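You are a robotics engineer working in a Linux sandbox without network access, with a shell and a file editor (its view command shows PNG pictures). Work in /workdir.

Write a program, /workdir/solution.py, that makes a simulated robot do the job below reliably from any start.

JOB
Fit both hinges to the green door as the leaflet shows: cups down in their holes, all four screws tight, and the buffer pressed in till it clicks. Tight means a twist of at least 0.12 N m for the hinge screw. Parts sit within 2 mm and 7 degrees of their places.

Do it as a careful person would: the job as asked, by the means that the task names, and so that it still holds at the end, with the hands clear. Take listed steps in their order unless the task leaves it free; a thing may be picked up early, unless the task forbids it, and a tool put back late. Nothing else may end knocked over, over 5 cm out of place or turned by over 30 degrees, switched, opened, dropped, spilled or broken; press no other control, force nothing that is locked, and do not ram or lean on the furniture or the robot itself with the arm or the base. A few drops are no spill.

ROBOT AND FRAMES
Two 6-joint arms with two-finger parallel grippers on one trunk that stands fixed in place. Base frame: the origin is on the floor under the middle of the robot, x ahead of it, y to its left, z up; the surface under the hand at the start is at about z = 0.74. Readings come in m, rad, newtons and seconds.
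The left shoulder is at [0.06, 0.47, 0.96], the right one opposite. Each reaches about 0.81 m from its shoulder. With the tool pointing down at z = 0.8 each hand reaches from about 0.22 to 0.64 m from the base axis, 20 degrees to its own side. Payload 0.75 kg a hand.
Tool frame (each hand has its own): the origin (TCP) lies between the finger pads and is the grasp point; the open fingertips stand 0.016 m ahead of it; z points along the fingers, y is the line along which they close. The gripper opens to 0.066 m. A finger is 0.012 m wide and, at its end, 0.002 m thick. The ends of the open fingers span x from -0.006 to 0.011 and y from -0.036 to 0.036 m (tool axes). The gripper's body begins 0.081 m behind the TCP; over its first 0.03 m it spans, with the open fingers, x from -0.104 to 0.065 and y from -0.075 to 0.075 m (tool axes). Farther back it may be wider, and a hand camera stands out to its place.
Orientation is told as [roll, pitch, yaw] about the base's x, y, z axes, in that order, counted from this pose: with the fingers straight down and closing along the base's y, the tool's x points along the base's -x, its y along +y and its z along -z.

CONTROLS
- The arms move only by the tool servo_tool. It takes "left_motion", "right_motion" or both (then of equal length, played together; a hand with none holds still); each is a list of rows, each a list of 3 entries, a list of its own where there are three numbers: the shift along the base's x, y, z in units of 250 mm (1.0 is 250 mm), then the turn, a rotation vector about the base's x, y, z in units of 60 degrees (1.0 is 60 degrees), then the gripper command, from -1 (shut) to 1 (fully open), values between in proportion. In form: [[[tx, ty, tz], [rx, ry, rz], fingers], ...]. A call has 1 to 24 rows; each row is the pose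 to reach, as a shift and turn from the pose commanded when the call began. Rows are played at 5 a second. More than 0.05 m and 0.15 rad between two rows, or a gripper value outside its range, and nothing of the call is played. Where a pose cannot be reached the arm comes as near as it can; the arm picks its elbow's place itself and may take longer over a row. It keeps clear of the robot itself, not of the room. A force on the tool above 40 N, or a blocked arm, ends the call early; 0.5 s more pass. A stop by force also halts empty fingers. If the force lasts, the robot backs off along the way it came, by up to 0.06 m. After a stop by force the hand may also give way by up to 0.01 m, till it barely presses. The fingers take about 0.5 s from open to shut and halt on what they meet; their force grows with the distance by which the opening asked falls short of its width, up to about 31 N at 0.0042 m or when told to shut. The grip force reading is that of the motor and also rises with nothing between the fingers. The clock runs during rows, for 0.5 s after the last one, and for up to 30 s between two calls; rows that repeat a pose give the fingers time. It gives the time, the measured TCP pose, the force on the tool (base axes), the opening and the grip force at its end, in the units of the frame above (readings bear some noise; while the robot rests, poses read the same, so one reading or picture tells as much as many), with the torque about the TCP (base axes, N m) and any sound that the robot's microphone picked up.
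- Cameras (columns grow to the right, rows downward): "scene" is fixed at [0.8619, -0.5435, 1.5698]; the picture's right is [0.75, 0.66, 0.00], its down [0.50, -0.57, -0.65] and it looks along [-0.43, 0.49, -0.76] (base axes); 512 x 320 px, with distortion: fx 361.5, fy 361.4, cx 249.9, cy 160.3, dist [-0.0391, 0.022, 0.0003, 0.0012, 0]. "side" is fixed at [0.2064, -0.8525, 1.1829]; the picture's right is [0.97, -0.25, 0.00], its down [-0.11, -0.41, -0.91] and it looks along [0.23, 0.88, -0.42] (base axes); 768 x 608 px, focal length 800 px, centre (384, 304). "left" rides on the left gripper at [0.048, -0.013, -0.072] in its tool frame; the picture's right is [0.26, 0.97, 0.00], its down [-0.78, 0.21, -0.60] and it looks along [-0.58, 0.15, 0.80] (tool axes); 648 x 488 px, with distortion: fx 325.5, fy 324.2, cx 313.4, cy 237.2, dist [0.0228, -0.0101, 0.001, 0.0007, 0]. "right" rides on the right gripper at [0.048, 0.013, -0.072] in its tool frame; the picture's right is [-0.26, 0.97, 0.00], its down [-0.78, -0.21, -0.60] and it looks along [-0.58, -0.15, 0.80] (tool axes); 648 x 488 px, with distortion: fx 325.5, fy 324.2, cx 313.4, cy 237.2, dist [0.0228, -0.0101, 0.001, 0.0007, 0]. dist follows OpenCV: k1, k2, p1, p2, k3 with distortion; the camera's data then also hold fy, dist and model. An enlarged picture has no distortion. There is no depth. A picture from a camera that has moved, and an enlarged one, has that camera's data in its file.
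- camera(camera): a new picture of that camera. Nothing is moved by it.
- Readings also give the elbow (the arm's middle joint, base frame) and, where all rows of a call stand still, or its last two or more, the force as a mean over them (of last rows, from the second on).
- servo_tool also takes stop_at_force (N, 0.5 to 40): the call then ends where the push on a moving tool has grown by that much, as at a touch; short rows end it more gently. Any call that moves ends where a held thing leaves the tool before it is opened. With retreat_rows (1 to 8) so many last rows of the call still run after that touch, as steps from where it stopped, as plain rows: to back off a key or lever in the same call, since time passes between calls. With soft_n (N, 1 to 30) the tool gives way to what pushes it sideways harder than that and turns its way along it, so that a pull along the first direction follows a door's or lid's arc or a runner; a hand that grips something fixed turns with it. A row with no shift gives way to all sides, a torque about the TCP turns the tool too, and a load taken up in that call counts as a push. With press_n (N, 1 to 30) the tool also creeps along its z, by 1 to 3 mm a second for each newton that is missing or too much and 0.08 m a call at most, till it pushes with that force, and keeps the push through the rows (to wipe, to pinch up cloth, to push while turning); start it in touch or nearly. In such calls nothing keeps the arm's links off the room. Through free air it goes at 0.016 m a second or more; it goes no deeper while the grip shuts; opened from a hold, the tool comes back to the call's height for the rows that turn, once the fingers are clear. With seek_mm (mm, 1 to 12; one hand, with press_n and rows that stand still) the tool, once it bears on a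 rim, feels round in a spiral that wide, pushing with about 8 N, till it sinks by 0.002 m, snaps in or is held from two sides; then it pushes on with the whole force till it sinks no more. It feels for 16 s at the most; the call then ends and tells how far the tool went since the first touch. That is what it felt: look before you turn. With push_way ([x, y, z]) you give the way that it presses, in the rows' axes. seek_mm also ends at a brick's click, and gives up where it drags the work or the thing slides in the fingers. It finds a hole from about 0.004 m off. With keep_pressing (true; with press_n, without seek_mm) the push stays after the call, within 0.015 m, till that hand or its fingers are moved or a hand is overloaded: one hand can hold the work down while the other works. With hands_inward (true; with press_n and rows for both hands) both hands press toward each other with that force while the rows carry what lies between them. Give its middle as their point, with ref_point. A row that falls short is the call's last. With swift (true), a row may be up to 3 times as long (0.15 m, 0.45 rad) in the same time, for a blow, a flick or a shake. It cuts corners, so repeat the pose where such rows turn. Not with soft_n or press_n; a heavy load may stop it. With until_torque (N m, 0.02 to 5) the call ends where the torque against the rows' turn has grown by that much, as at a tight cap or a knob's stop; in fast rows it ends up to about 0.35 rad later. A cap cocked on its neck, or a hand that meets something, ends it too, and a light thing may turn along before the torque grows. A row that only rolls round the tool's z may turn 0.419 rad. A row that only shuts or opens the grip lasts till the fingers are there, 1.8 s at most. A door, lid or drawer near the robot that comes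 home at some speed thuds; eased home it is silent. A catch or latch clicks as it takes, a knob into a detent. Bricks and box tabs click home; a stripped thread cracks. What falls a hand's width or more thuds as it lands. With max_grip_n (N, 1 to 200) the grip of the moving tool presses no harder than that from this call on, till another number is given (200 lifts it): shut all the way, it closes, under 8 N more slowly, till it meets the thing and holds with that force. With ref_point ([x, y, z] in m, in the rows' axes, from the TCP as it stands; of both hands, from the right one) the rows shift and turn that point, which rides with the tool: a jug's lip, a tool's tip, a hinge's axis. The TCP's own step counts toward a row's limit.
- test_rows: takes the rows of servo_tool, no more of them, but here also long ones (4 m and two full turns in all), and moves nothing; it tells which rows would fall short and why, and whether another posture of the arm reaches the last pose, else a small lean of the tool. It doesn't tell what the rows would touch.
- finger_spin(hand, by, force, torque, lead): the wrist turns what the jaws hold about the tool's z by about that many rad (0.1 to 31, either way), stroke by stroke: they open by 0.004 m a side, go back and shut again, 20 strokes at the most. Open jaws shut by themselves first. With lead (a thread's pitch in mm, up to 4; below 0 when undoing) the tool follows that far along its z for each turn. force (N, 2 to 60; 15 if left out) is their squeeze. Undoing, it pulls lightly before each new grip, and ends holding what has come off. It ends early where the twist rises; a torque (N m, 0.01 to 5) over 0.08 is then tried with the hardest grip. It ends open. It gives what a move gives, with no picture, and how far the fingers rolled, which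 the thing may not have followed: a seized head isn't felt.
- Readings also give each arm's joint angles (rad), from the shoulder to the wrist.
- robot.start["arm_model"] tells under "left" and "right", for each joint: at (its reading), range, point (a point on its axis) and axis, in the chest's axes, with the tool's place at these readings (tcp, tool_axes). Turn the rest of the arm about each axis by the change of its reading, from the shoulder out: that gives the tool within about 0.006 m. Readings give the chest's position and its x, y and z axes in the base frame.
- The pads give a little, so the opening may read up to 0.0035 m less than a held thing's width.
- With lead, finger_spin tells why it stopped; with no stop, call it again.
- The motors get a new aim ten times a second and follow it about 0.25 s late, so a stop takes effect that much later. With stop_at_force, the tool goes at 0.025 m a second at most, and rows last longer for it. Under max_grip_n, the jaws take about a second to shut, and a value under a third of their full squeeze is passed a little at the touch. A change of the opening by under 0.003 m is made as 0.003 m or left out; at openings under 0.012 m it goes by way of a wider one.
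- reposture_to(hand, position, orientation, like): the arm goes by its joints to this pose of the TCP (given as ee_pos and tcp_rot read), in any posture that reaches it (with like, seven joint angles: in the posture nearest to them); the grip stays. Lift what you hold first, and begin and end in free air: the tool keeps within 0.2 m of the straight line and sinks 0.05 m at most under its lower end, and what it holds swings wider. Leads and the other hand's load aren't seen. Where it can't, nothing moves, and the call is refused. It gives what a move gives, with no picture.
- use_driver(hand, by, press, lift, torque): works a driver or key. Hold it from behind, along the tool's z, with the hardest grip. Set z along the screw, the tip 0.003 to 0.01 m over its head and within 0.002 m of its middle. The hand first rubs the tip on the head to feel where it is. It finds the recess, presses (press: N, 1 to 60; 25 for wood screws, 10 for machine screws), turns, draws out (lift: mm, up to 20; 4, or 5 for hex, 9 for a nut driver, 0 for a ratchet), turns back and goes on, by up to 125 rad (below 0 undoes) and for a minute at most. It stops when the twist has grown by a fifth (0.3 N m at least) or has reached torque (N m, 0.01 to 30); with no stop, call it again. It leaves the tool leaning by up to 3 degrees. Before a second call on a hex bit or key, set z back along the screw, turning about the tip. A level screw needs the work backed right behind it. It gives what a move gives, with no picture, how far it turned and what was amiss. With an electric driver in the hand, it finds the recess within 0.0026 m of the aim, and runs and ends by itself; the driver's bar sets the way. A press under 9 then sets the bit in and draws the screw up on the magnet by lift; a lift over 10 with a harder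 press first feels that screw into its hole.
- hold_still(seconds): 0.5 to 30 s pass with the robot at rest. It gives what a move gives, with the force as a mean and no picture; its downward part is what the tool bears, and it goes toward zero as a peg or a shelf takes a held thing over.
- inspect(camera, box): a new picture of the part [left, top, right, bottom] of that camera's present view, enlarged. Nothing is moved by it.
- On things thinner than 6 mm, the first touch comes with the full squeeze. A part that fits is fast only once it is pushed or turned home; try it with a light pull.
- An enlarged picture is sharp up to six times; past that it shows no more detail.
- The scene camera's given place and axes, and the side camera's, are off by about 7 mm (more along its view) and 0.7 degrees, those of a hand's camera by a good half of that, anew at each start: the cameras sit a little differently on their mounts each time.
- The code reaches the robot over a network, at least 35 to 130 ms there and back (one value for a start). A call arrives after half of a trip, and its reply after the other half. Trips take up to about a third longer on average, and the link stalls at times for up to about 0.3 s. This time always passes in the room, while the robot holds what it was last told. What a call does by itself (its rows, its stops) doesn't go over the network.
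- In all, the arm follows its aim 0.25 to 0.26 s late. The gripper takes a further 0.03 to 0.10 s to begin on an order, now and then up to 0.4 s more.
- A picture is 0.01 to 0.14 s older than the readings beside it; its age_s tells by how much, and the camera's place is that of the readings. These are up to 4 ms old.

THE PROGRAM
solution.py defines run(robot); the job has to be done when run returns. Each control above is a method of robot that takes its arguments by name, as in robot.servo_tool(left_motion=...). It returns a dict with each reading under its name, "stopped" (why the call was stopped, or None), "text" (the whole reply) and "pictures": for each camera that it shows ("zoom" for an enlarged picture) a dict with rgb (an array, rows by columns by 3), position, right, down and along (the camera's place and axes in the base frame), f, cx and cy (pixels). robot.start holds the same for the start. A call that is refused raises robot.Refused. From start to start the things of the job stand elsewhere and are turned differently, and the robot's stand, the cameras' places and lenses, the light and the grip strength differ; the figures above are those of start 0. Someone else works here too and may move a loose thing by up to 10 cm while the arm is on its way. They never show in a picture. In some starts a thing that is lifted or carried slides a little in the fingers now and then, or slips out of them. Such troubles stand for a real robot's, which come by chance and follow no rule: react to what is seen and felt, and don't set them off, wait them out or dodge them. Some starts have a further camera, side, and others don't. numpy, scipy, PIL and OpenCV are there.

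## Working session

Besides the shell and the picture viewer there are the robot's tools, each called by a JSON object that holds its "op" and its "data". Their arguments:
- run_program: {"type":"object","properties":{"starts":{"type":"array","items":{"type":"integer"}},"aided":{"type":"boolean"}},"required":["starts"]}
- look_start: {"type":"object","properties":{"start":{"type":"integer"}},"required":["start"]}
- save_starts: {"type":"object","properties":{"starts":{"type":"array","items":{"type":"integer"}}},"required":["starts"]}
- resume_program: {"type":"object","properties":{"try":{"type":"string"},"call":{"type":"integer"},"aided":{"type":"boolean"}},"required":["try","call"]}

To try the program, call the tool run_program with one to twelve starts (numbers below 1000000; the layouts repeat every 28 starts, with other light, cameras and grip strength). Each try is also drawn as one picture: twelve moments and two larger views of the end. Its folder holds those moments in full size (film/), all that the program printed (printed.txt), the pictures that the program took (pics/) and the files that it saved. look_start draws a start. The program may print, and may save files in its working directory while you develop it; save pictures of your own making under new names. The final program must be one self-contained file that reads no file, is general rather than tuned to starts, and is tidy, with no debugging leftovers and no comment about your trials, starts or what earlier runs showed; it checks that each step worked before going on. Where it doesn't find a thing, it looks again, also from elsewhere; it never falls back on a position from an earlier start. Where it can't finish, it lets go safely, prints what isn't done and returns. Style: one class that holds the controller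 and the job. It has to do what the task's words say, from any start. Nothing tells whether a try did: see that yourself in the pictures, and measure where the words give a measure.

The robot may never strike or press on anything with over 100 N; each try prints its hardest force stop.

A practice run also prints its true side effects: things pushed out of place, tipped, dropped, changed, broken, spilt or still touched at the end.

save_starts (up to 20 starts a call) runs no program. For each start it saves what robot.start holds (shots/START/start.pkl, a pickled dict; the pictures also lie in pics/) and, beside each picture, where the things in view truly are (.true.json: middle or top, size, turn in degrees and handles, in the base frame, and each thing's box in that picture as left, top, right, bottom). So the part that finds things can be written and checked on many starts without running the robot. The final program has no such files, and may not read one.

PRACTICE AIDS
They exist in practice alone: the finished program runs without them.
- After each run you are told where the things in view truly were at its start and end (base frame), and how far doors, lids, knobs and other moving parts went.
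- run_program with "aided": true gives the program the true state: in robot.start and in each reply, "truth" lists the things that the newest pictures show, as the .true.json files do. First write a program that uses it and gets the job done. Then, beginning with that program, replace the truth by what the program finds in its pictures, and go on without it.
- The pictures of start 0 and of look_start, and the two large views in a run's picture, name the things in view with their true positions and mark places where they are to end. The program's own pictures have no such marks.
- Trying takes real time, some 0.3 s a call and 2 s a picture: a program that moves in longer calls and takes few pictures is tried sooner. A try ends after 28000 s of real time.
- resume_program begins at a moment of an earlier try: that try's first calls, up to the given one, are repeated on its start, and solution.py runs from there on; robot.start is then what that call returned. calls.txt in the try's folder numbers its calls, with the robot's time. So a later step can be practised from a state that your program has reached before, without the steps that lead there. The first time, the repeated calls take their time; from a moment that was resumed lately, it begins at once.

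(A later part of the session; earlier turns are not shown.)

```bash
cd /workdir; cat src/g_job.py
```

```text
    # ---- the door

    def plan_touch(self, place, way=0 * UP):
        """The best way for shut fingertips to come down on a place and go on from there."""
        options = touches()
        tools = np.array([[shift(place + step) @ option.tool for step in (0 * UP, 0.035 * UP, way)] for option in options])
        boxes = self.obstacles(self.door, *(thing for thing in self.things if thing.kind is BUFFER and thing.seat is not None))
        joints, cost = map(np.array, zip(*(self.postures(arm, tools, hand_balls(0), boxes) for arm in self.arms)))
        cost += [option.cost for option in options]
        a, k = np.unravel_index(cost.argmin(), cost.shape)
        return Record(cost=cost[a, k], arm=self.arms[a], goal=tools[k, 0], point=options[k].point, above=joints[a, k, 1])

    def touch(self, place, way=0 * UP):
        """Bring shut fingertips over a place; returns the arm, its pose at the place and the tool's point."""
        plan = self.plan_touch(place, way)
        if not np.isfinite(plan.cost):
            raise RuntimeError("no fingertip reaches the place to be pressed")
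        self.travel(plan.arm, plan.above, 0)
        return plan.arm, plan.goal, plan.point

    def in_the_way(self, way):
        """The things on the table that the door would meet if it were shifted so."""
        pose, half = DOOR.boxes[0]
        return [thing for thing in self.things if not self.on_door(carry(thing.pose, thing.kind.middle)) and any(
            box_distance(carry(thing.pose, thing.kind.points[::5]), shift(way * part) @ self.door.pose @ pose, half).min() < 0.008
            for part in (0.5, 1))]

    def choose_push(self, misfit):
        """Where and by how much to push the door first, so that one or two pushes leave the least misfit."""
        pushes = [(carry(self.door.pose, at), self.door.pose[:3, :3] @ (-at * LEVEL / norm(at[:2])))
                  for at in PUSHES if not self.part_in(shift(at))]
        pushes = [(place, way) for place, way in pushes if np.isfinite(self.plan_touch(place, 0.02 * way).cost)]
        lengths = np.arange(0, 0.086, 0.005)
        plans = [(8 * max(misfit(a * first + b * second), 0) + a + b + 0.01 * (b > 0), place, a * first)
                 for place, first in pushes for _, second in pushes for a in lengths[2:] for b in lengths if b <= a]
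        if not plans:
            raise RuntimeError("no fingertip reaches a place to push the door")
        return min(sorted(plans, key=lambda plan: plan[0])[:60], key=lambda plan: plan[0] + sum(
            0.004 if thing.kind in (SCREW, BUFFER) else 0.04 for thing in self.in_the_way(plan[2])))[1:]

    def slide_door(self, misfit):
        """Push the door, in a cup's hole or at an edge, to where some misfit of its shift is gone."""
        self.prepare(self.door)
        place, way = self.choose_push(misfit)
        for thing in self.in_the_way(way):
            if thing.kind in (HINGE, SCREW, BUFFER):
                self.clear_away(thing)
        start, stroke = self.door.pose[:3, 3].copy(), way * (1 + 0.012 / norm(way))
        arm, goal, point = self.touch(place, stroke)
        self.line(arm, shift(0, 0, 0.018) @ goal)
        self.settle(arm, shift(0, 0, 0.018) @ goal, point, tries=2)
        self.door.lost = True
        if self.dab(arm, goal, point, gain=0)[2] < 0.005:
            self.plough(arm, goal, point, stroke)
            self.move_door(shift(way) @ self.door.pose)
        self.rise(arm, 0.04)
        self.find_door()
        self.drawn += self.door.pose[:3, 3] - start
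        if norm(self.door.pose[:3, 3] - start) < 0.3 * norm(way):
            raise RuntimeError("the door does not slide")

    def clear_away(self, thing):
        """Take a small part off the table and lay it on the door."""
        for _ in range(6):
            self.prepare(thing)
            self.take(thing, np.array([[grip.cost for grip in thing.kind.grips]] * 2))
            if self.holder(thing):
                return self.set_aside(self.holder(thing))
        raise RuntimeError(f"a {thing.kind.name} stays in the door's way")

    def draw_door_near(self):
        self.slide_door(lambda way: overreach(shift(way) @ self.door.pose))

    def push_door_back(self):
        self.slide_door(lambda way: norm(self.drawn + way) - 0.025)

    # ---- hinges

    def seated(self, hinge, cup):
        """Look at a hinge from above; returns whether its cup is down in the hole, and how far it is turned."""
        place = carry(self.door.pose, cup[:3, 3])
        arm = self.look_from_above(place + 0.01 * UP, (20, 10, 30, 40, 50), but=hinge)
        picture = self.picture(arm, place + 0.015 * UP, 0.13)
        fit = track(picture, HINGE, self.door.pose @ cup, [0.03, 0.03, 0.06, 0.003, 0.003, 0.003], (5, 4, 3, 2, 1, 0.6),
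                    others=[(DOOR, self.door.pose @ shift(0, 0, -0.002))])
        self.door.lost = not self.fit_door(picture, place, 1.0, [(HINGE, fit.pose), (RIM, fit.pose)])
        error = untwist(inv(self.door.pose @ cup) @ fit.pose)
        hinge.score, hinge.error = fit.score, error
        hinge.lost = fit.score < HINGE.least or norm(error[:2]) > 0.04 or norm(error[3:5]) > 0.006 or abs(error[5]) > 0.003
        if not hinge.lost:
            self.move_door(shift(*(fit.pose - self.door.pose @ cup)[:2, 3], 0) @ self.door.pose)
            hinge.pose = self.door.pose @ cup @ rz(error[2])
        return not (hinge.lost or self.door.lost), error[2]

    def fit_hinge(self, cup):
        """Put a hinge's cup down into its hole, the arm toward the door's edge."""
        hinge = self.next_part(HINGE, cup)
        arm, pose = self.bring(hinge, lambda: [self.door.pose @ cup], HINGE.lift)
        self.sight_door(arm, pose[:3, 3], CUP_RADIUS)
        if not self.feel_for_cup(arm, cup):
            self.rise(arm, HINGE.lift)
            self.set_aside(arm)
            raise RuntimeError("the cup does not find its hole")
        self.let_go(arm)
        down, turned = self.seated(hinge, cup)
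        if not down or abs(turned) > 1.6 * DEG:
            raise RuntimeError("the hinge does not sit right")
        hinge.seat = inv(self.door.pose) @ hinge.pose

    def feel_for_cup(self, arm, cup):
        """Dab the held hinge at a hole and press it down once it sinks in; returns whether it did."""
        first, aligned = arm.grip.hold, None

        def goal(aside):
            return shift(aside) @ self.door.pose @ cup @ inv(arm.grip.hold), carry(arm.grip.hold, -CUP_DEPTH * UP)

        self.line(arm, goal(HINGE.lift * UP)[0])
        for aside in search(0.0025, 0.005):
            self.check_hold(arm)
            if angle_between(first, arm.grip.hold) > 20 * DEG:
                break
            if aligned is None or angle_between(aligned, arm.grip.hold) > 4 * DEG:
                self.line(arm, goal((CUP_DEPTH + 0.01) * UP)[0])
                self.settle(arm, *goal((CUP_DEPTH + 0.005) * UP))
                aligned = arm.grip.hold
            miss = self.dab(arm, *goal(aside + CUP_DEPTH * UP), deep=0.007)
            if miss[2] < -0.004:
                self.push(arm, *goal((aside + miss) * LEVEL), 8)
                return True
        return False

    # ---- screws and buffer

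    def close_up(self, arm, hole):
        """A picture of a hole and of all the flange that lies on it."""
        cup = min((cup[:3, 3] for cup in CUPS + [BUFFER_HOLE]), key=lambda middle: norm(middle - hole[:3, 3]))
        return self.picture(arm, carry(self.door.pose, 0.3 * hole[:3, 3] + 0.7 * cup) + 0.008 * UP, 0.075)

    def tip_over(self, arm, hole):
        """Where the held thing's tip is from a hole, by one picture of both; None if the tip is not seen."""
        place, picture = carry(self.door.pose, hole[:3, 3]), self.close_up(arm, hole)
        seen = self.check_hold(arm, picture)
        if arm.held.kind is BUFFER:                       # it may hide its hole, the only mark nearby
            self.fit_door(picture, place, 0.5)
        else:
            self.door.lost = not (self.fit_door(picture, place, 0.5) or self.fit_door(picture, place, 2.0))
        return (picture.tool @ arm.grip.hold - self.door.pose @ hole)[:3, 3] if seen else None

    def eye_over(self, hole):
        """Where the hinge's eye is from the pilot hole under it; zero for a hole without one."""
        eyes = [carry(thing.pose, eye) - carry(self.door.pose, hole[:3, 3])
                for thing in self.things if thing.kind is HINGE and thing.seat is not None for eye in EYES]
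        return next((eye * LEVEL for eye in eyes if norm(eye) < 0.015), 0 * UP)

    def stand(self, kind, hole):
        """Stand a screw or the buffer upright in the mouth of its hole."""
        thing = self.next_part(kind, hole)
        arm, pose = self.bring(thing, lambda: rolled(self.door.pose @ hole), kind.lift)
        seat = inv(self.door.pose) @ pose
        self.sight_door(arm, pose[:3, 3], 0.012)
        try:
            entered = self.feel_for_mouth(arm, hole, seat)
        finally:
            if not arm.held:
                thing.seat = hole
        if not entered:
            self.rise(arm, kind.lift)
            self.set_aside(arm)
            raise RuntimeError(f"the {kind.name} does not find its hole")
        self.let_go(arm)
        thing.seat = hole
        thing.lost = not self.stands(arm, thing)

    def feel_for_mouth(self, arm, hole, seat):
        """Dab the held thing's tip at a hole; returns whether it is seen to have entered.

        Where a hinge has turned, the tip goes into its eye and draws that over the hole.
        """
        kind, aligned, heights, unseen_tips = arm.held.kind, None, [], 0

        def goal(aside):
            return shift(aside) @ self.door.pose @ seat @ inv(arm.grip.hold), arm.grip.hold[:3, 3]

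        for aside in search(0.001, 0.002):
            pivoted = 0 if aligned is None else angle_between(aligned, arm.grip.hold)
            if self.door.lost:
                raise RuntimeError("the hole is not where it was")
            if pivoted > 20 * DEG or unseen_tips > 2:
                break
            if aligned is None or pivoted > 5 * DEG:
                self.line(arm, goal(0.012 * UP)[0])
                self.settle(arm, *goal(0.007 * UP))
                self.tip_over(arm, hole)
                aligned = arm.grip.hold
            eye = self.eye_over(hole)
            aim = eye * max(0.6, 1 - 0.0008 / max(norm(eye), MM))
            self.dab(arm, *goal(aim + aside), deep=0.0015)
            tip = self.tip_over(arm, hole)
            if tip is not None and tip[2] + 0.6 * norm((tip - aim)[:2]) > kind.mouth and norm((tip - aim)[:2]) < 0.0014:
                self.bear_down(arm, *goal(tip * LEVEL), 6)
                tip = self.tip_over(arm, hole)
            for _ in range(3):
                eye = self.eye_over(hole)
                if tip is not None and tip[2] < 0.0009 and norm((tip - eye)[:2]) < 0.0015 and min(norm(eye), norm(tip[:2])) > 0.0012:
                    self.shove(arm, -tip * LEVEL)
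                    tip = self.tip_over(arm, hole)
            if tip is None:
                unseen_tips += 1
            elif not self.door.lost and (tip[2] + 0.6 * norm(tip[:2]) < kind.mouth or (
                    heights and tip[2] < np.median(heights) - 0.0019 and norm(tip[:2]) < 0.0022)):
                return True
            else:
                heights.append(tip[2])
        return False

    def stands(self, arm, thing):
        """See whether a screw or the buffer is upright in its hole, and take note of its pose."""
        kind, place = thing.kind, (self.door.pose @ thing.seat)[:3, 3]
        picture = self.close_up(arm, thing.seat)
        self.fit_door(picture, place)
        mouth = self.door.pose @ thing.seat
        others = [(DOOR, self.door.pose)] + [(other.kind, other.pose) for other in self.things if other.kind is HINGE]
        sunk = thing.pushed or kind is BUFFER
        guesses = [mouth @ shift(0, 0, depth) for depth in ((0, -0.004, -0.008, -0.011) if sunk else (0,))]
        if kind is BUFFER:                                # it hides its hole, so it is the door's best mark there
            guesses = sweep(picture, shaded(kind), guesses[2:3], 0.008) + guesses
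        for guess in guesses:
            fit = track(picture, shaded(kind), guess, [0.08, 0.08, 0.001, 0.0008, 0.0008, 0.002 if sunk else 0.0007], (2.5, 1.5, 1, 0.6), guess, others)
            thing.score, thing.error = fit.score, untwist(inv(mouth) @ fit.pose)
            aside = (fit.pose - mouth)[:3, 3] * LEVEL
            if fit.score > kind.least and fit.pose[2, 2] > 0.96 and norm(aside) < (0.008 if kind is BUFFER else 0.0025):
                self.move_door(shift(aside) @ self.door.pose)
                thing.pose, thing.lost = fit.pose, False
                return True
        return False

    def look_again(self, thing):
        """Find out whether a screw or the buffer is still in its hole, and how deep."""
        self.prepare(self.door)
        place = (self.door.pose @ thing.seat)[:3, 3]
        for chance in (0, 2):
            arm = self.look_from_above(place + 0.008 * UP, (50, 40, 60), chance=chance, but=thing)
            if self.stands(arm, thing):
                return
        thing.seat = None

    def aim_bit(self, arm, screw):
        """See the driver's bit and the screw's head in one picture."""
        picture = self.picture(arm, carry(screw.pose, RECESS), 0.06)
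        driver = picture.tool @ arm.grip.hold
        fit = track(picture, BIT, driver, [0.006, 0.008, 0.005, 0.0005, 0.0003, 0.0005], (2, 1.3, 0.8, 0.5),
                    picture.tool @ shift(arm.grip.point))
        self.driver.score = fit.score
        if fit.score > 0.4:
            arm.grip.hold = inv(picture.tool) @ fit.pose
        fit = max((track(picture, SCREW, pose, [0.04, 0.04, 0.001, 0.003, 0.003, 0.0003], (2.5, 1.5, 1, 0.6),
                         shift(carry(pose, RECESS)), [(DRIVER, picture.tool @ arm.grip.hold)])
                   for pose in [screw.pose] + sweep(picture, SCREW, [screw.pose], 0.012)), key=lambda fit: fit.score)
        screw.score = fit.score
        if fit.score < 0.4:
            return False
        self.move_door(shift(*(fit.pose - screw.pose)[:2, 3], 0) @ self.door.pose)
        screw.pose = fit.pose
        return True

    def drive(self, hole):
        """Run a standing screw in with the electric driver until it is tight."""
        screw = self.part_in(hole)
        arm, pose = self.bring(self.driver, lambda: rolled(shift(carry(screw.pose, RECESS) - 0.006 * UP)), DRAW)

        def goal(height):
            return shift(carry(screw.pose, RECESS) + height * UP) @ rz(heading(pose)) @ inv(arm.grip.hold), arm.grip.hold[:3, 3]

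        self.line(arm, goal(0.025)[0])
        for height in (0.018, 0.009):
            self.settle(arm, *goal(height), tries=2)
            if not self.aim_bit(arm, screw) and height > 0.01:
                screw.lost = self.door.lost = True
                raise RuntimeError("the screw is not seen under the bit")
        for _ in range(4):
            miss = self.dab(arm, *goal(0), deep=0.003)
            if miss[2] < 0.0013 and norm(miss[:2]) < 0.002:
                break
        screw.pushed = True
        bottom, still = (self.door.pose @ hole)[2, 3] + TIGHT + RECESS[2], 0
        self.heard.discard("click")
        for force in np.minimum(np.arange(14, 70, 4), 30):
            still = (still + 1) * (self.bear_down(arm, *goal(0), force) < 0.0004)
            if "click" in self.heard or force == 30 and still >= 3:
                break
        left = carry(self.tool(arm), arm.grip.hold[:3, 3])[2] - bottom
        screw.pose = self.door.pose @ hole @ shift(0, 0, TIGHT + max(left, 0))
        screw.fast = "click" in self.heard and left < 0.002
        screw.lost = not screw.fast
        self.bear_down(arm, *goal(0), 0)
        self.free_bit(arm)
        if not screw.fast:
            raise RuntimeError("the screw has not gone down")

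    def free_bit(self, arm):
        """Draw the bit out of a screw's head; it is turned a little to and fro, lest the last twist hold it there."""
        here, point = self.tool(arm), arm.grip.hold[:3, 3]
        tip = carry(here, point)
        for tried, angle in enumerate((1.5, 3, 0, 4.5, -1.5, 6, -3)):
            self.push(arm, shift(tip) @ rz(angle * DEG) @ shift(-tip) @ here, point, -20 - 2 * tried)
            if carry(self.tool(arm), point)[2] > tip[2] + 0.007:
                return self.rise(arm, DRAW - 0.01)
        raise RuntimeError("the bit sticks in the screw")

    def press_buffer(self):
        """Press the standing buffer home with the shut fingertips."""
        buffer = self.part_in(BUFFER_HOLE)
        self.prepare(buffer)
        arm, goal, point = self.touch(carry(buffer.pose, BUFFER_TOP))
        self.settle(arm, shift(0, 0, 0.006) @ goal, point)
        self.dab(arm, goal, point, deep=0.002)
        with suppress(RuntimeError):                      # the hardest push may end in a stop by force
            for force in range(12, 73, 5):
                if "snap" not in self.heard:
                    self.bear_down(arm, goal, point, force)
        buffer.left = carry(self.tool(arm), point)[2] - self.door.pose[2, 3] - HOME - BUFFER_TOP[2]
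        self.bear_down(arm, goal, point, 0)
        self.rise(arm, 0.03)
        buffer.fast = "snap" in self.heard
        buffer.lost = not buffer.fast
        if not buffer.fast:
            raise RuntimeError("the buffer has not clicked in")

    # ---- the driver's block

    def stow_driver(self):
        """Put the driver back into its block."""
        arm, pose = self.bring(self.driver, lambda: rolled(self.block.pose, both_ways(0, 6, 12, 18)), DRAW)
        mouth, seat = carry(self.block.pose, [0, 0, 0.064]), inv(self.block.pose) @ pose
        picture = self.picture(arm, mouth, 0.12)
        fit = track(picture, BLOCK_ALONE, self.block.pose, [1e-4, 1e-4, 0.03, 0.004, 0.004, 0.0006], (8, 5, 3, 1.5, 0.8),
                    shift(mouth), [(DRIVER, picture.tool @ arm.grip.hold)])
        self.block.score = fit.score
        if fit.count > 15:
            self.block.pose = fit.pose
        goal, point = self.block.pose @ seat @ inv(arm.grip.hold), arm.grip.hold[:3, 3]
        self.settle(arm, shift(0, 0, 0.071) @ goal, point, tries=2)
        for aside in search(0.003, 0.006):
            miss = self.dab(arm, shift(aside + 0.064 * UP) @ goal, point, deep=0.008)
            if miss[2] < -0.005:
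                break
        else:
            self.rise(arm, 0.02)
            raise RuntimeError("the bit does not find the hole in the block")
        self.line(arm, shift(aside + 0.004 * UP) @ goal, 0.008)
        self.push(arm, shift(aside) @ goal, point, 4)
        self.let_go(arm)
        self.look_at(arm, self.driver)
        self.driver.fast = self.driver.pose[2, 2] > 0.98 and norm((self.driver.pose - self.block.pose)[:3, 3]) < 0.012

    # ---- the whole job

    def next_part(self, kind, seat):
        """The loose part of a kind that is to go to a seat: the one in hand, or else the nearest easy one."""
        place = (self.door.pose @ seat)[:3, 3]
        return min((thing for thing in self.things if thing.kind is kind and thing.seat is None),
                   key=lambda thing: norm(thing.pose[:3, 3] - place) + 0.1 * thing.misses - 9 * bool(self.holder(thing)))

    def part_in(self, seat):
        return next((thing for thing in self.things if thing.seat is not None and norm((thing.seat - seat)[:2, 3]) < 0.005), None)

    def pending(self):
        """What is still to be done, in order: each a description, a method and its arguments."""
        if not self.surveyed:
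            return [("find the parts and the tools", self.survey)]
        looks = [("find the door", self.find_door)] * self.door.lost
        looks += [(f"see whether a {thing.kind.name} is in its hole", self.look_again, thing)
                  for thing in self.things if thing.lost and thing.seat is not None]
        work = [(f"fit hinge {i + 1}", self.fit_hinge, cup) for i, cup in enumerate(CUPS) if not self.part_in(cup)]
        screws = [self.part_in(pilot) for pilot in PILOTS]
        work += [(f"set screw {i + 1}", self.stand, SCREW, PILOTS[i]) for i in (2, 3, 0, 1) if not screws[i]]
        work += [(f"tighten screw {i + 1}", self.drive, PILOTS[i]) for i in range(4) if not (screws[i] and screws[i].fast)]
        if work and overreach(self.door.pose) > (0.025 if self.part_in(CUPS[0]) else 0.011):
            work.insert(0, ("draw the door within reach", self.draw_door_near))
        if not self.driver.fast:
            work.append(("put the driver back", self.stow_driver))
        buffer = self.part_in(BUFFER_HOLE)
        if not buffer:
            work.append(("set the buffer", self.stand, BUFFER, BUFFER_HOLE))
        if not (buffer and buffer.fast):
            work.append(("press the buffer in", self.press_buffer))
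        if norm(self.drawn) > 0.04:
            work.append(("shift the door back", self.push_door_back))
        return looks + work

    def attempt(self, method, *arguments):
        """Try a step and return whether it worked; if not, say why and get the hands clear."""
        try:
            method(*arguments)
            return True
        except RuntimeError as trouble:
            self.report(trouble)
            for arm in self.arms:
                if not arm.parked:
                    with suppress(RuntimeError):
                        self.rise(arm, DRAW if arm.held is self.driver else 0.03)
            return False

    def report(self, trouble):
        print(trouble)

    def run(self):
        failures = Counter()
        for _ in range(STEPS):
            steps = self.pending()
            if not steps or failures[steps[0][0]] == TRIES:
                break
            failures[steps[0][0]] += not self.attempt(*steps[0][1:])
        if self.surveyed and not self.driver.fast:
            self.attempt(self.stow_driver)
        for arm in self.arms:
            if arm.held:
                self.attempt(self.set_aside, arm)
            self.attempt(self.park, arm)
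        for description, *_ in self.pending():
            print("not done:", description)


def run(robot):
    Fitter(robot).run()
```

```bash
cd /workdir; cat src/f_handle.py
```

```text
    # ---- choosing grips

    def grip_costs(self, thing, poses, lift, boxes, least=0.003, part=slice(None)):
        """Postures and costs, by arm, pose and grip, for taking or leaving a thing at some poses."""
        kind = thing.kind
        tools = runs(kind, poses[:, None] @ np.array([grip.tool for grip in kind.grips]), lift)
        joints, cost = np.zeros((2, *tools.shape[:3], 6)), np.zeros((2, *tools.shape[:2]))
        for opening in {grip.opening for grip in kind.grips}:
            group = np.array([grip.opening == opening for grip in kind.grips])
            for a, arm in enumerate(self.arms):
                joints[a][:, group], cost[a][:, group] = self.postures(
                    arm, tools[:, group], hand_balls(opening)[part], boxes, (least, 0.014))
        return joints, cost

    def free_places(self, thing):
        """Poses in which a thing can be laid on the door, and the risk of each."""
        kind = thing.kind
        places, risk = map(np.array, zip(*((self.door.pose @ resting(kind, rz(angle) @ kind.rests[k], x, y, 0), risk)
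                                           for x, y in SPOTS for angle in circle(16) for k, risk in kind.places.items())))
        hulls = spread(places, kind.hull)
        free = np.all([box_distance(hulls, *box).min(1) > 0.03 for box in self.obstacles(thing, self.door)], 0)
        return places[free], risk[free]

    def prospects(self, thing, targets, lift):
        """Places on the door to lay a thing down, and the cost still to come from each place and each grip."""
        kind, boxes = thing.kind, self.obstacles(thing)
        own = np.array([grip.cost for grip in kind.grips])
        direct = self.grip_costs(thing, np.array(targets), lift, boxes)[1].min(1)
        direct[:, [not grip.fine for grip in kind.grips]] = np.inf
        places, risk = self.free_places(thing)
        tall = [(pose, half) for pose, half in boxes if pose[2, 3] > TABLE + BOARD + 0.02]
        cost = self.grip_costs(thing, places, kind.lift, tall, part=slice(-11, None, 2))[1]
        balls = hand_balls(kind.grips[0].opening)
        for k, grip in enumerate(kind.grips):
            heights = (places @ grip.tool)[:, 2] @ np.c_[balls[:, :3], np.ones(len(balls))].T - balls[:, 3]
            cost[:, :, k] += shortfall(heights.min(1) + 0.004 - TABLE - BOARD, 0.014, 0.003)
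        from_grip = direct
        for _ in range(3):
            from_place = (cost + own + from_grip[:, None]).min((0, 2)) + risk + REGRIP
            from_grip = np.minimum(direct, (cost + from_place[:, None]).min(1))
        return places, from_place, from_grip + own

    def choose_grip(self, thing, from_grip):
        """The arm, the grip, the tool's pose and the drawn-back posture with which to take a thing.

        Grips like those that have been tried cost more.  Where there is no other way, the fingers may graze something.
        """
        poses, extra = stances(thing)
        tools = poses[:, None] @ np.array([grip.tool for grip in thing.kind.grips])
        extra = extra[:, None] + sum(1.5 * np.exp(-((tools - tool)[..., :3, :] ** 2 @ [2.5, 2.5, 2.5, 400]).sum(2)) for tool in thing.tried)
        for least in (0.003, 0.0, -0.003)[:1 + thing.misses]:
            joints, cost = self.grip_costs(thing, poses, self.lift(thing), self.obstacles(thing), least)
            cost = cost + from_grip[:, None] + extra
            a, p, g = np.unravel_index(cost.argmin(), cost.shape)
            if np.isfinite(cost[a, p, g]):
                return self.arms[a], thing.kind.grips[g], tools[p, g], joints[a, p, g, 1]
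        thing.lost, thing.misses = True, thing.misses + 1
        raise RuntimeError(f"no grip brings the {thing.kind.name} to its place")

    def choose_pose(self, arm, poses, lift, extra=0.0):
        """Cost, pose and lifted posture of the best of some poses for the held thing."""
        tools = runs(arm.held.kind, np.array(poses) @ inv(arm.grip.hold), lift)
        joints, cost = self.postures(arm, tools, hand_balls(arm.grip.opening), self.obstacles())
        best = np.argmin(cost + extra)
        return (cost + extra)[best], poses[best], joints[best, 2]

    def lift(self, thing):
        """How far a thing has to rise to come free."""
        return DRAW if thing.kind is DRIVER and thing.pose[2, 2] > 0.9 else thing.kind.lift

    # ---- taking and leaving things

    def holder(self, thing):
        return next((arm for arm in self.arms if arm.held is thing), None)

    def take(self, thing, from_grip):
        """Grip a thing and lift it; nothing is taken if the last look shows it elsewhere."""
        kind = thing.kind
        arm, grip, planned, joints = self.choose_grip(thing, from_grip)
        self.travel(arm, joints, grip.opening)
        if not self.look_at(arm, thing):
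            thing.misses += 1
            return
        goal = min(stances(thing)[0] @ grip.tool, key=lambda tool: norm(offset(tool, planned)[3:]))
        if norm(offset(goal, planned, grip.point) * np.repeat([1, 0.05], 3)) > 0.012:
            return
        way = goal[:3, 2] if kind.size > 0.05 else -UP
        short = shift(-way * (0.012 if kind.size < 0.05 else 0.02)) @ goal
        self.line(arm, short)
        thing.tried.append(goal)
        if self.settle(arm, short, grip.point, way, 2) and self.arrive(arm, goal, grip.point, way, 0.002 * (kind.size < 0.05)):
            self.fingers(arm, 0)
            for _ in range(3 * (kind is DRIVER)):         # a handle caught by its corners turns square in a few tries
                if self.width(arm) > grip.span + 0.0006:
                    self.fingers(arm, self.width(arm) + 0.008)
                    self.fingers(arm, 0)
        if arm.opening or abs(self.width(arm) - grip.span) > 0.35 * grip.span + 0.0015:
            thing.misses += 1
            self.fingers(arm, grip.opening)
            self.line(arm, shift(0, 0, 0.01) @ goal @ shift(0, 0, -kind.back))
            return
        slip = untwist(shift(-grip.point) @ inv(self.tool(arm)) @ goal @ shift(grip.point)) * [0, 1, 0, 1, 0, 1]
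        arm.grip = Record(**vars(grip), width=self.width(arm), first_score=0,
                          hold=shift(grip.point) @ twist(slip) @ shift(-grip.point) @ inv(grip.tool))
        arm.held, thing.seat, thing.fast, thing.pushed = thing, None, False, False
        self.rise(arm, self.lift(thing))
        self.check_hold(arm)

    def check_hold(self, arm, picture=None):
        """See how the held thing sits in the fingers; returns whether that could be seen.

        In a picture of its own, a thing that fits much worse than at first is sought where it may have slid.
        """
        kind, grip, search_wide = shaded(arm.held.kind), arm.grip, picture is None
        picture = picture or self.picture(arm, carry(self.tool(arm) @ grip.hold, kind.middle), 1.3 * kind.size + 0.015)
        if kind.round:
            picture = Record(**{**vars(picture), "blinds": [], "cache": {}})
        pose, about = picture.tool @ grip.hold, picture.tool @ shift(grip.point)
        doubt = [0.1, 0.1, 0.1, 0.002, 0.0007, 0.001] if kind.round else [0.02, 0.05, 0.02, 0.002, 0.0005, 0.002]
        windows = np.array([4, 3, 2, 1.3, 0.8, 0.6]) * kind.reach
        fit = track(picture, kind, pose, doubt, windows, about)
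        if fit.score < max(0.7 * grip.first_score, 0.5):
            guesses = [about @ shift(carry(ry(angle), [0.003 * kind.reach, 0, 0])) @ inv(about) @ pose for angle in circle(6)]
            guesses += [about @ ry(pivot * DEG) @ inv(about) @ pose for pivot in both_ways(12, 24, 36) if kind.round]
            fit = max([fit] + [track(picture, kind, guess, doubt, windows, about) for guess in guesses], key=lambda fit: fit.score)
        if search_wide and fit.score < 0.7 * grip.first_score:
            down = about[:3, 1] * about[2, 1] - UP
            guesses = [shift(down * far) @ about @ ry(pivot * DEG) @ inv(about) @ pose
                       for far in np.linspace(-0.1, 0.45, 15) * kind.size for pivot in both_ways(0, 15, 30)[1:]]
            slid = max((track(picture, kind, guess, doubt, windows, about) for guess in guesses
                        if min(box_distance(about[:3, 3], guess @ at, half) for at, half in kind.boxes) < 0.005),
                       key=lambda fit: fit.score, default=fit)
            if slid.score > max(0.8 * grip.first_score, fit.score + 0.15):
                fit = slid
        arm.held.score = fit.score
        grip.first_score = grip.first_score or max(fit.score, 0.35)
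        if fit.score > max(0.55 * grip.first_score, 0.3):
            grip.hold = inv(picture.tool) @ fit.pose
            return True
        return False

    def let_go(self, arm):
        """Ease the arm, open the fingers and draw the hand back."""
        thing = arm.held
        self.push(arm, self.tool(arm), arm.grip.point, 0, rows=1)
        tool = self.tool(arm)
        thing.pose, arm.held = tool @ arm.grip.hold, None
        self.fingers(arm, arm.grip.opening)
        self.line(arm, shift(0, 0, 0.004) @ tool @ shift(0, 0, -thing.kind.back))

    def look_at(self, arm, thing):
        """See where a thing is that should be before the open hand; returns whether it was there."""
        middle = carry(thing.pose, thing.kind.middle)
        picture = self.picture(arm, middle, 1.3 * thing.kind.size + 0.02)
        if self.refine(picture, thing):
            return True
        thing.seat = None
        self.rise(arm, 0.03)
        self.find_again(thing)
        return False

    def set_down(self, arm, places, extra=0.0):
        """Lay the held thing down at the best of some places, let it go and see how it has come to rest."""
        thing = arm.held
        for _ in range(3):
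            for drop in (0, 0.006, 0.014):
                cost, pose, joints = self.choose_pose(arm, shift(0, 0, drop) @ places, thing.kind.lift, extra)
                if np.isfinite(cost):
                    break
            else:
                raise RuntimeError(f"there is no room to lay the {thing.kind.name} down")
            if self.carry_to(arm, joints):
                break
        goal, point = pose @ inv(arm.grip.hold), carry(arm.grip.hold, thing.kind.middle)
        self.line(arm, shift(0, 0, 0.008) @ goal)
        self.settle(arm, shift(0, 0, 0.008) @ goal, point, tries=1)
        self.dab(arm, goal, point, deep=0.003)
        self.let_go(arm)
        self.look_at(arm, thing)

    def set_aside(self, arm):
        """Lay the held thing down on the door wherever that is easy."""
        self.set_down(arm, *self.free_places(arm.held))

    def carry_to(self, arm, joints):
        """Carry the held thing to a posture; returns whether it still sits in the fingers much as it did."""
        before = arm.grip.hold
        self.travel(arm, joints)
        self.check_hold(arm)
        change = offset(before, arm.grip.hold)
        return norm(change[:3]) < 0.006 and norm(change[3:]) < 8 * DEG

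    def bring(self, thing, targets, lift):
        """Carry a thing to just over one of some poses, laying it down and taking it anew as needed."""
        for _ in range(12):
            arm = self.holder(thing)
            if not arm:
                self.prepare(thing)
                self.take(thing, self.prospects(thing, targets(), lift)[2])
                continue
            cost, pose, joints = self.choose_pose(arm, targets(), lift, 0 if arm.grip.fine else np.inf)
            if cost > REGRIP:
                places, from_place, _ = self.prospects(thing, targets(), lift)
                detour = self.choose_pose(arm, places, thing.kind.lift, from_place)[0]
                if detour <= cost:
                    self.set_down(arm, places, from_place if np.isfinite(detour) else 0)
                    continue
            if self.carry_to(arm, joints):
                thing.tried = []
                return arm, pose
        raise RuntimeError(f"the {thing.kind.name} does not come into a grip that serves")

    def prepare(self, thing):
        """Empty the hands, and find a thing that has gone astray."""
        for arm in self.arms:
            if arm.held:
                self.set_aside(arm)
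        if thing.lost:
            self.find_again(thing)

    def sight_door(self, arm, place, radius):
        """With a thing in hand, look at a place on the door, stepping aside if the hand hides it."""
        here = self.tool(arm)
        steps = np.array([[0, 0, 0]] + [carry(rz(angle), [far, 0, up]) for far in (0.03, 0.06, 0.09, 0.12)
                                        for up in (0, 0.02) for angle in circle(12)])
        tools = np.array([[shift(step) @ here, here] for step in steps])
        joints, cost = self.postures(arm, tools, self.balls(arm), self.obstacles())
        screens = finger_solids(np.eye(4), arm.grip.width) + solids(arm.held.kind, arm.grip.hold)
        camera, ring = arm.mount @ CAMERA[arm.name], place + lathe((radius / MM, 0), sides=8)
        for i, tool in enumerate(tools[:, 0]):
            points = carry(inv(tool), ring)
            x, y, z = carry(inv(camera), points).T
            cost[i] += 10 * norm(steps[i]) + 4 * np.mean(hidden(points, camera[:3, 3], screens) | (abs(x) > 0.85 * z) | (abs(y) > 0.65 * z))
        if cost.argmin():
            self.travel(arm, joints[cost.argmin(), 0])
        picture = self.picture(arm, place, 0.05 + 3 * radius)
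        if not (self.fit_door(picture, place) or self.fit_door(picture, place, 2.5)):
            self.door.lost = True
            raise RuntimeError("the door is not where it was")
```

```bash
cd /workdir; cat src/b_shapes.py
```

```text
# ------------------------------------------------------------------------------------ shapes

def lathe(*profile, at=(0, 0), sides=24):
    """Corners of a body turned about z from (radius, height) pairs."""
    return MM * np.array([[at[0] + r * np.cos(a), at[1] + r * np.sin(a), z]
                          for r, z in profile for a in circle(sides)])


def cuboid(xs, ys, zs, rounding=0.0):
    corners = np.array([[x, y, z] for x in xs for y in ys for z in zs], float)
    bulge = np.vstack([np.eye(3), (1 - np.eye(3)) * 0.707]) - 1
    points = corners[:, None] + np.sign(corners - corners.mean(0))[:, None] * rounding * bulge
    return MM * np.unique(points.reshape(-1, 3), axis=0)


def pinches(frames, leans, width, opening, depth, flips=(1, -1), cost=0.0, fine=True, slant=0.0):
    """Grips across each frame's y, the fingers leaning from its -z toward its x.

    With flip 1 the camera rides on the side of the frame's z, with -1 on the other.  Only fine
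    grips serve to put a thing in its final place; the camera has to see that place past the thing.
    """
    point = np.array([PAD, 0, depth * MM])
    return [Record(tool=frame @ ry(-lean * DEG) @ DOWN @ rz(np.pi * (flip * (lean or 1) > 0)) @ shift(-point),
                   point=point, span=width * MM, opening=opening * MM, cost=cost + slant * (lean - leans[0]) ** 2,
                   fine=fine and (flip > 0 or abs(lean) < 50 or norm(frame[:3, 3]) < 0.02))
            for frame in frames for lean in leans for flip in flips]


def any_way(middle, rest, width, opening, depth):
    """Rough grips from all sides on a small thing that lies on its side; slanted ones cost more."""
    return [grip for angle in circle(16) for grip in
            pinches([shift(0, 0, middle * MM) @ inv(rest) @ rz(angle)], (0, 20, 40, 55), width, opening, depth,
                    cost=0.8 + 1.2 * np.sin(2 * angle) ** 2 + 0.5 * np.sin(angle) ** 2, fine=False)]


def touches():
    """Tool poses that rest the lowest edge of the shut fingertips on the origin."""
    result = []
    for lean in both_ways(8, 16, 24, 32, 40) + [0, 48]:
        point = np.array([PAD + 0.005 * np.sign(lean), 0, 0.016])
        result += [Record(tool=rz(azimuth) @ DOWN @ ry(-lean * DEG) @ shift(-point), point=point, cost=abs(lean) / 60)
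                   for azimuth in circle(16)]
    return result


def shape(name, look, parts, marks=(), spacing=1.5 * MM, middle=None, flat=False, **more):
    """A rigid thing made of convex parts, with outlines (marks) drawn on its faces.

    Its edges are kept as points with their direction and the normals of the two faces there.
    """
    rows, planes = [], []

    def add(a, b, first, second, outward, sharp):
        count = max(1, round(norm(b - a) / spacing))
        along = (b - a) / norm(b - a)
        outward = outward - along * (outward @ along)
        rows.extend(np.r_[a + (b - a) * (i + 0.5) / count, along, first, second, outward / norm(outward), sharp]
                    for i in range(count))

    for part in parts:
        hull = ConvexHull(part)
        planes.append(np.unique(hull.equations.round(6), axis=0))
        for i, (corners, neighbours) in enumerate(zip(hull.simplices, hull.neighbors)):
            for k, j in enumerate(neighbours):
                first, second = hull.equations[[i, j], :3]
                a, b = part[np.delete(corners, k)]
                if j > i and first @ second < 0.9999:
                    add(a, b, first, second, a - part.mean(0), look != "brass" and first @ second < 0.5)
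    for outline, normal in marks:
        for a, b in zip(outline, np.roll(outline, -1, 0)):
            add(a, b, normal, normal, outline.mean(0) - a, True)
    rows, corners = np.array(rows), np.vstack(parts)
    far = ((rows[:, :3] - rows[:, :3].mean(0)) ** 2).sum(1)
    hull = [rows[0, :3]]
    for _ in range(40):
        hull.append(rows[norm(rows[:, None, :3] - hull, axis=2).min(1).argmax(), :3])
    return Record(name=name, look=look, flat=flat, spacing=spacing, parts=parts, marks=list(marks), planes=planes, corners=corners, hull=np.array(hull),
                  points=rows[:, :3], along=rows[:, 3:6], first=rows[:, 6:9], second=rows[:, 9:12],
                  outward=rows[:, 12:15], sharp=rows[:, 15] > 0, weights=0.5 + 0.5 * far / far.mean(),
                  middle=np.array(middle) * MM if middle else (corners.min(0) + corners.max(0)) / 2,
                  size=norm(np.ptp(corners, axis=0)),
                  boxes=[(shift((p.min(0) + p.max(0)) / 2), np.ptp(p, axis=0) / 2) for p in parts], **more)


def resting(kind, attitude, x, y, level):
    """Pose of a thing turned as given, its middle over x, y and its lowest point on a level."""
    middle = carry(attitude, kind.middle)
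    return shift(x - middle[0], y - middle[1], level - carry(attitude, kind.corners)[:, 2].min()) @ attitude


def attitudes(*angles):
    """Attitudes from a tilt and a roll about the thing's own z, in degrees."""
    return [ry(lean * DEG) @ rz(roll * DEG) for lean, roll in angles]


def both_ways(*leans):
    return [sense * lean for lean in leans for sense in (1, -1)]


BOARD = 0.018                                             # thickness of the door and the flat blocks
CUPS = [shift(0.107, y, 0) for y in (-0.1148, 0.1148)]    # in the door's frame: x to its hinge edge
EYES = [np.array([-0.0095, y, 0]) for y in (-0.024, 0.024)]   # screw holes in the hinge's frame
CUP_DEPTH, CUP_RADIUS = 0.0115, 0.0177
PILOTS = [cup @ shift(eye) for cup in CUPS for eye in EYES]
BUFFER_HOLE = shift(-0.105, 0, 0)
PUSHES = [cup[:3, 3] - 0.008 * UP for cup in CUPS] + [      # where a fingertip can push the door through its middle
    np.array([x, y, -0.011]) for x, y in ((-0.146, 0), (0, -0.2145), (0, 0.2145))]
RECESS = np.array([0, 0, 0.015])                          # where the bit's tip bears in a screw
TIGHT, HOME = -0.0115, -0.0095                            # depth of the tips of a tight screw and the pressed buffer
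BUFFER_TOP = np.array([0, 0, 0.02])

DOOR = shape(
    "door", "green", [cuboid((-130, 130), (-198.5, 198.5), (-18, 0))],
    [(lathe((17.7, 0), sides=48) + cup[:3, 3], UP) for cup in CUPS]
    + [(lathe((2.6, 0), sides=12) + carry(cup, eye), UP) for cup in CUPS for eye in EYES]
    + [(lathe((4, 0), sides=16) + BUFFER_HOLE[:3, 3], UP)], spacing=2.5 * MM, flat=True, wells=[cup[:3, 3] for cup in CUPS])

HINGE = shape(
    "hinge", "any",
    [cuboid((11, 25.7), (-8.5, 8.5), (16.1, 74), 2.2),
     carry(shift(0.006, 0, 0) @ ry(20 * DEG), cuboid((-3.5, 3.5), (-6.8, 6.8), (0, 24))),
     lathe((15.6, -11.5), (17.1, -10), (17.1, 0), sides=32), lathe((20.2, 0), (20.2, 1.5), sides=32),
     cuboid((-18.1, -0.8), (17, 32.8), (0, 1.5)), cuboid((-18.1, -0.8), (-32.8, -17), (0, 1.5)),
     cuboid((-18.1, -13.8), (-17, 17), (0, 1.5))],
    [(lathe((3.5, 1.5), sides=16) + eye, UP) for eye in EYES] + [(lathe((14.3, 1.5), sides=32), UP)]
    + [(carry(shift(0.011, 0, z) @ ry(90 * DEG), lathe((3.4, 0), sides=16)), np.array([-1.0, 0, 0])) for z in (0.0378, 0.058)],
    rests=attitudes((0, 0), (90, 0), (90, 47), (90, -47), (114, 180)), places={0: 1.5, 1: 0},
    leanings=attitudes(*((13, roll) for roll in range(0, 360, 60)), (60, 0), (75, 0), (70, 47), (70, -47), (109, 90), (109, -90)),
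    spins=both_ways(0, 12), round=False, mass=0.08, lift=0.035, back=0.05, wobble=0.07, reach=1.3, least=0.38,
    grips=pinches([shift(0.0184, 0, 0.058)], range(-85, 86, 10), 17, 44, 7)
    + pinches([shift(0.0184, 0, 0.058)], [*range(-145, -34, 10), *range(35, 106, 10)], 17, 44, 12, cost=0.3)
    + pinches([shift(0.0184, 0, 0.062) @ rz(90 * DEG)], range(-85, 86, 10), 17, 44, 7, cost=0.4)
    + pinches([shift(0.0184, 0, 0.058) @ rz(roll * DEG) for roll in (43, -43)], range(35, 116, 10), 19, 44, 11, fine=False)
    + pinches([shift(0, 0, -0.005) @ rx(90 * DEG) @ ry(90 * DEG)], range(80, 281, 20), 13, 32, 23, cost=1.2, fine=False)
    + pinches([shift(0, 0, -0.007) @ rz(roll * DEG) for roll in (0, 43, -43)], both_ways(115, 135, 155), 34, 52, 10, cost=1.5, fine=False)
    + pinches([shift(0.0184, 0, 0.036) @ rz(roll * DEG) for roll in (0, 43, -43)], (55, 75, 90), 19, 36, 11, cost=0.7, fine=False))

SCREW = shape(
    "screw", "brass", [lathe((5.5, 13), (5.5, 15.8), (4.3, 17)), lathe((2.2, 0), (2.9, 0.9), (2.9, 13))],
    spacing=0.7 * MM, rests=[ry(76.7 * DEG), ry(np.pi)], places={0: 0}, spins=range(0, 360, 15), round=True, mass=0,
    leanings=[np.eye(4)], mouth=0.0011, wobble=0.2, reach=0.6, least=0.45, lift=0.025, back=0.035,
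    grips=pinches([shift(0, 0, 0.0145)], range(32, 53, 5), 10, 24, 13, (-1,), slant=0.006)
    + pinches([shift(0, 0, 0.0145) @ rx(skew * DEG) for skew in both_ways(14)], range(32, 53, 5), 10, 24, 13, (-1,), 0.8, slant=0.006)
    + any_way(9, ry(76.7 * DEG), 12.5, 27, 13.5) + pinches([shift(0, 0, 0.005)], (125, 140), 4.5, 24, 13, fine=False))

BUFFER = shape(
    "buffer", "white", [lathe((8, 9.5), (8, 16.5), (5.8, 20)), lathe((3, 0), (4, 2), (4, 9.5))],
    spacing=0.9 * MM, rests=[ry(90 * DEG), ry(np.pi)], places={0: 0}, spins=range(0, 360, 15), round=True, mass=0,
    leanings=[np.eye(4)], mouth=-0.0004, wobble=0.2, reach=0.6, least=0.45, lift=0.025, back=0.035,
    grips=pinches([shift(0, 0, 0.014)], range(35, 71, 5), 14, 28, 12, (-1,), slant=0.002)
    + any_way(11, ry(90 * DEG), 15, 30, 12) + pinches([shift(0, 0, 0.014)], (125, 140), 14, 28, 12, fine=False))

DRIVER = shape(
    "driver", "any",
    [cuboid((-21, 21), (-21, 21), (112.3, 220.4), 5.5), lathe((7.5, 86), (15, 100), (15, 112.3)),
     cuboid((-31.3, 21), (-3.7, 3.7), (98, 106)), lathe((0.8, 0), (3.1, 6), (3.1, 86), sides=12)],
    [(MM * np.array([[-13.5, y, 125.4], [13.5, y, 125.4], [13.5, y, 190.5], [-13.5, y, 190.5]]),
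      np.array([0, y / 21, 0])) for y in (-21, 21)],
    spacing=2 * MM, middle=(0, 0, 150), rests=[ry(90 * DEG), rx(90 * DEG), rx(-90 * DEG)], places={0: 0}, spins=both_ways(0, 12, 24), round=False, mass=0.37,
    leanings=[], wobble=0.09, reach=2, least=0.42, lift=0.03, back=0.05,
    grips=[grip for spin, cost in ((0, 0), (90, 0.5)) for flip in (1, -1) for lean in (55, 65, 75, 85, 95, 110, 125) for grip in
           pinches([shift(0, 0, 0.15) @ rz(spin * DEG)], both_ways(lean), 42, 66, 6, (flip,), cost + max(85 - lean, 0) / 25)])

HANDLE = lathe(*((17, z) for z in range(114, 220, 20)), sides=8)          # points within the driver's handle
BIT = shape("bit", "any", DRIVER.parts, spacing=0.8 * MM, flat=True)      # for close views of the driver's front
FLANGE = shape("flange", "any", HINGE.parts, HINGE.marks, 0.8 * MM, flat=True)
EDGE = shape("edge", "green", DOOR.parts, spacing=MM, flat=True)
RIM = Record(planes=[ConvexHull(carry(shift(-0.005, 0, 0), lathe((36, -2), (36, 4)))).equations])
BLOCK_ALONE = shape("block", "any", [cuboid((-35, 35), (-137, 53), (-6, 64))], [(lathe((5, 64)), UP)], spacing=2 * MM)
TOOL_BLOCK = shape("tool block", "tan", BLOCK_ALONE.parts + [lathe((16, 64), (16, 190), at=(0, -84), sides=8)], spacing=1)
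HINGE_BLOCK = shape("hinge block", "tan", [cuboid((-100, 100), (-55, 55), (0, 18))], spacing=4 * MM, flat=True, wells=[(-0.05, 0, 0), (0.05, 0, 0)])
SCREW_BLOCK = shape("screw block", "tan", [cuboid((-70, 70), (-45, 45), (0, 18))], spacing=4 * MM, flat=True, wells=[])
LEAFLET = shape("leaflet", "white", [carry(ry(-61 * DEG), cuboid((0, 305), (-204, 204), (-4, 0))),
                                     cuboid((0, 170), (-204, 204), (0, 3))], spacing=6 * MM)
LEAFLET.boxes[0] = ry(-61 * DEG) @ shift(0.152, 0, -0.03), np.array([0.155, 0.205, 0.032])
TRIES, STEPS = 7, 90                                      # failures allowed in each step of the job; steps in all
DRAW = 0.09                                               # lift that frees the driver from its block and the hinges
REGRIP = 2.5                                              # cost of laying a thing down and taking it again
SURVEY = ((0.5, 0.0, -45, 15, 0), (0.62, 0.15, -30, 20, 1.5), (0.68, 0.38, -10, 20, -1.5), (0.45, 0.5, 20, 5, 0),
          (0.42, 0.22, -45, 5, 2.3))                      # for the left arm: x, y, azimuth, tilt, wrist roll
CLOSER = ((0.08, 0.1, 50, 0), (0.05, 0, 45, 2.4), (-0.06, 0.08, 30, -2.4))     # on the door: x, y, tilt, wrist roll
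SPOTS = [(x, y) for x in (-0.09, -0.04, 0.02) for y in (-0.16, -0.11, -0.06, 0, 0.05, 0.11, 0.16)
         if norm([x + 0.105, y]) > 0.04 and (x < -0.05 or y > -0.08)]     # on the door, clear of holes and label


def search(*radii):
    """Sideways offsets at which to feel for a hole: its middle a few times, then rings round it."""
    return [0 * UP] * 4 + [carry(rz(angle), [far, 0, 0]) for i, far in enumerate(radii) for angle in circle(6 + 4 * i)]


def overreach(door):
    """By how much a cup, or the wrist of a hand that puts a hinge into it, lies beyond the nearer arm's easy reach."""
    return max(norm(abs(carry(door @ cup, point)[:2]) - SHOULDER[:2]) - reach
               for cup in CUPS for point, reach in ((0 * UP, 0.685), ([-0.18, 0, 0], 0.551)))


def unseen(height):
    """Stands in for all that has not been seen yet, up to a height over the table."""
    return new(shape("unseen", "any", [cuboid((350, 1300), (-900, 900), (0, height / MM))], spacing=1), shift(0, 0, TABLE))


def new(kind, pose):
    """A thing; seat is its place in the door's frame once it is fitted."""
    return Record(kind=kind, pose=pose, seat=None, pushed=False, fast=False, lost=False, misses=0, tried=[], score=0)


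def shaded(kind):
    """A kind as it is to be seen from the side, where the buffer is no brighter than its background."""
    return Record(**{**vars(kind), "look": "any"}) if kind is BUFFER else kind


def canonical(kind, pose):
    """A round thing's pose, rolled so that its x points down as far as it can."""
    return pose @ rz(np.arctan2(-pose[2, 1], -pose[2, 0])) if kind.round else pose


def at_rest(kind, pose):
    """The pose turned exactly to the usual way of resting that it is close to, or None."""
    pose = canonical(kind, pose)
    middle = carry(pose, kind.middle)
    for rest in kind.rests:
        tilt = np.cross(pose[:3, :3] @ rest[2, :3], UP)
        if norm(tilt) < kind.wobble and pose[2, :3] @ rest[2, :3] > 0:
            return shift(middle) @ turn(tilt) @ shift(-middle) @ pose
    return None


def rolled(pose, degrees=range(0, 360, 15)):
    return np.array([pose @ rz(angle * DEG) for angle in degrees])


def stances(thing):
    """Poses in which a thing may be gripped: one that stands turns into the closing fingers."""
    pose = canonical(thing.kind, thing.pose)
    spins = np.array(thing.kind.spins if abs(pose[2, 2]) > 0.95 else [0])
    return rolled(pose, spins), (not thing.kind.round) * abs(spins) / 15


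def runs(kind, tools, lift):
    """For each tool pose at a thing: that pose, the pose drawn back, and the pose lifted."""
    return np.stack([shift(0, 0, 0.004) @ tools, shift(0, 0, 0.004) @ tools @ shift(0, 0, -kind.back),
                     shift(0, 0, lift) @ tools], -3)
```

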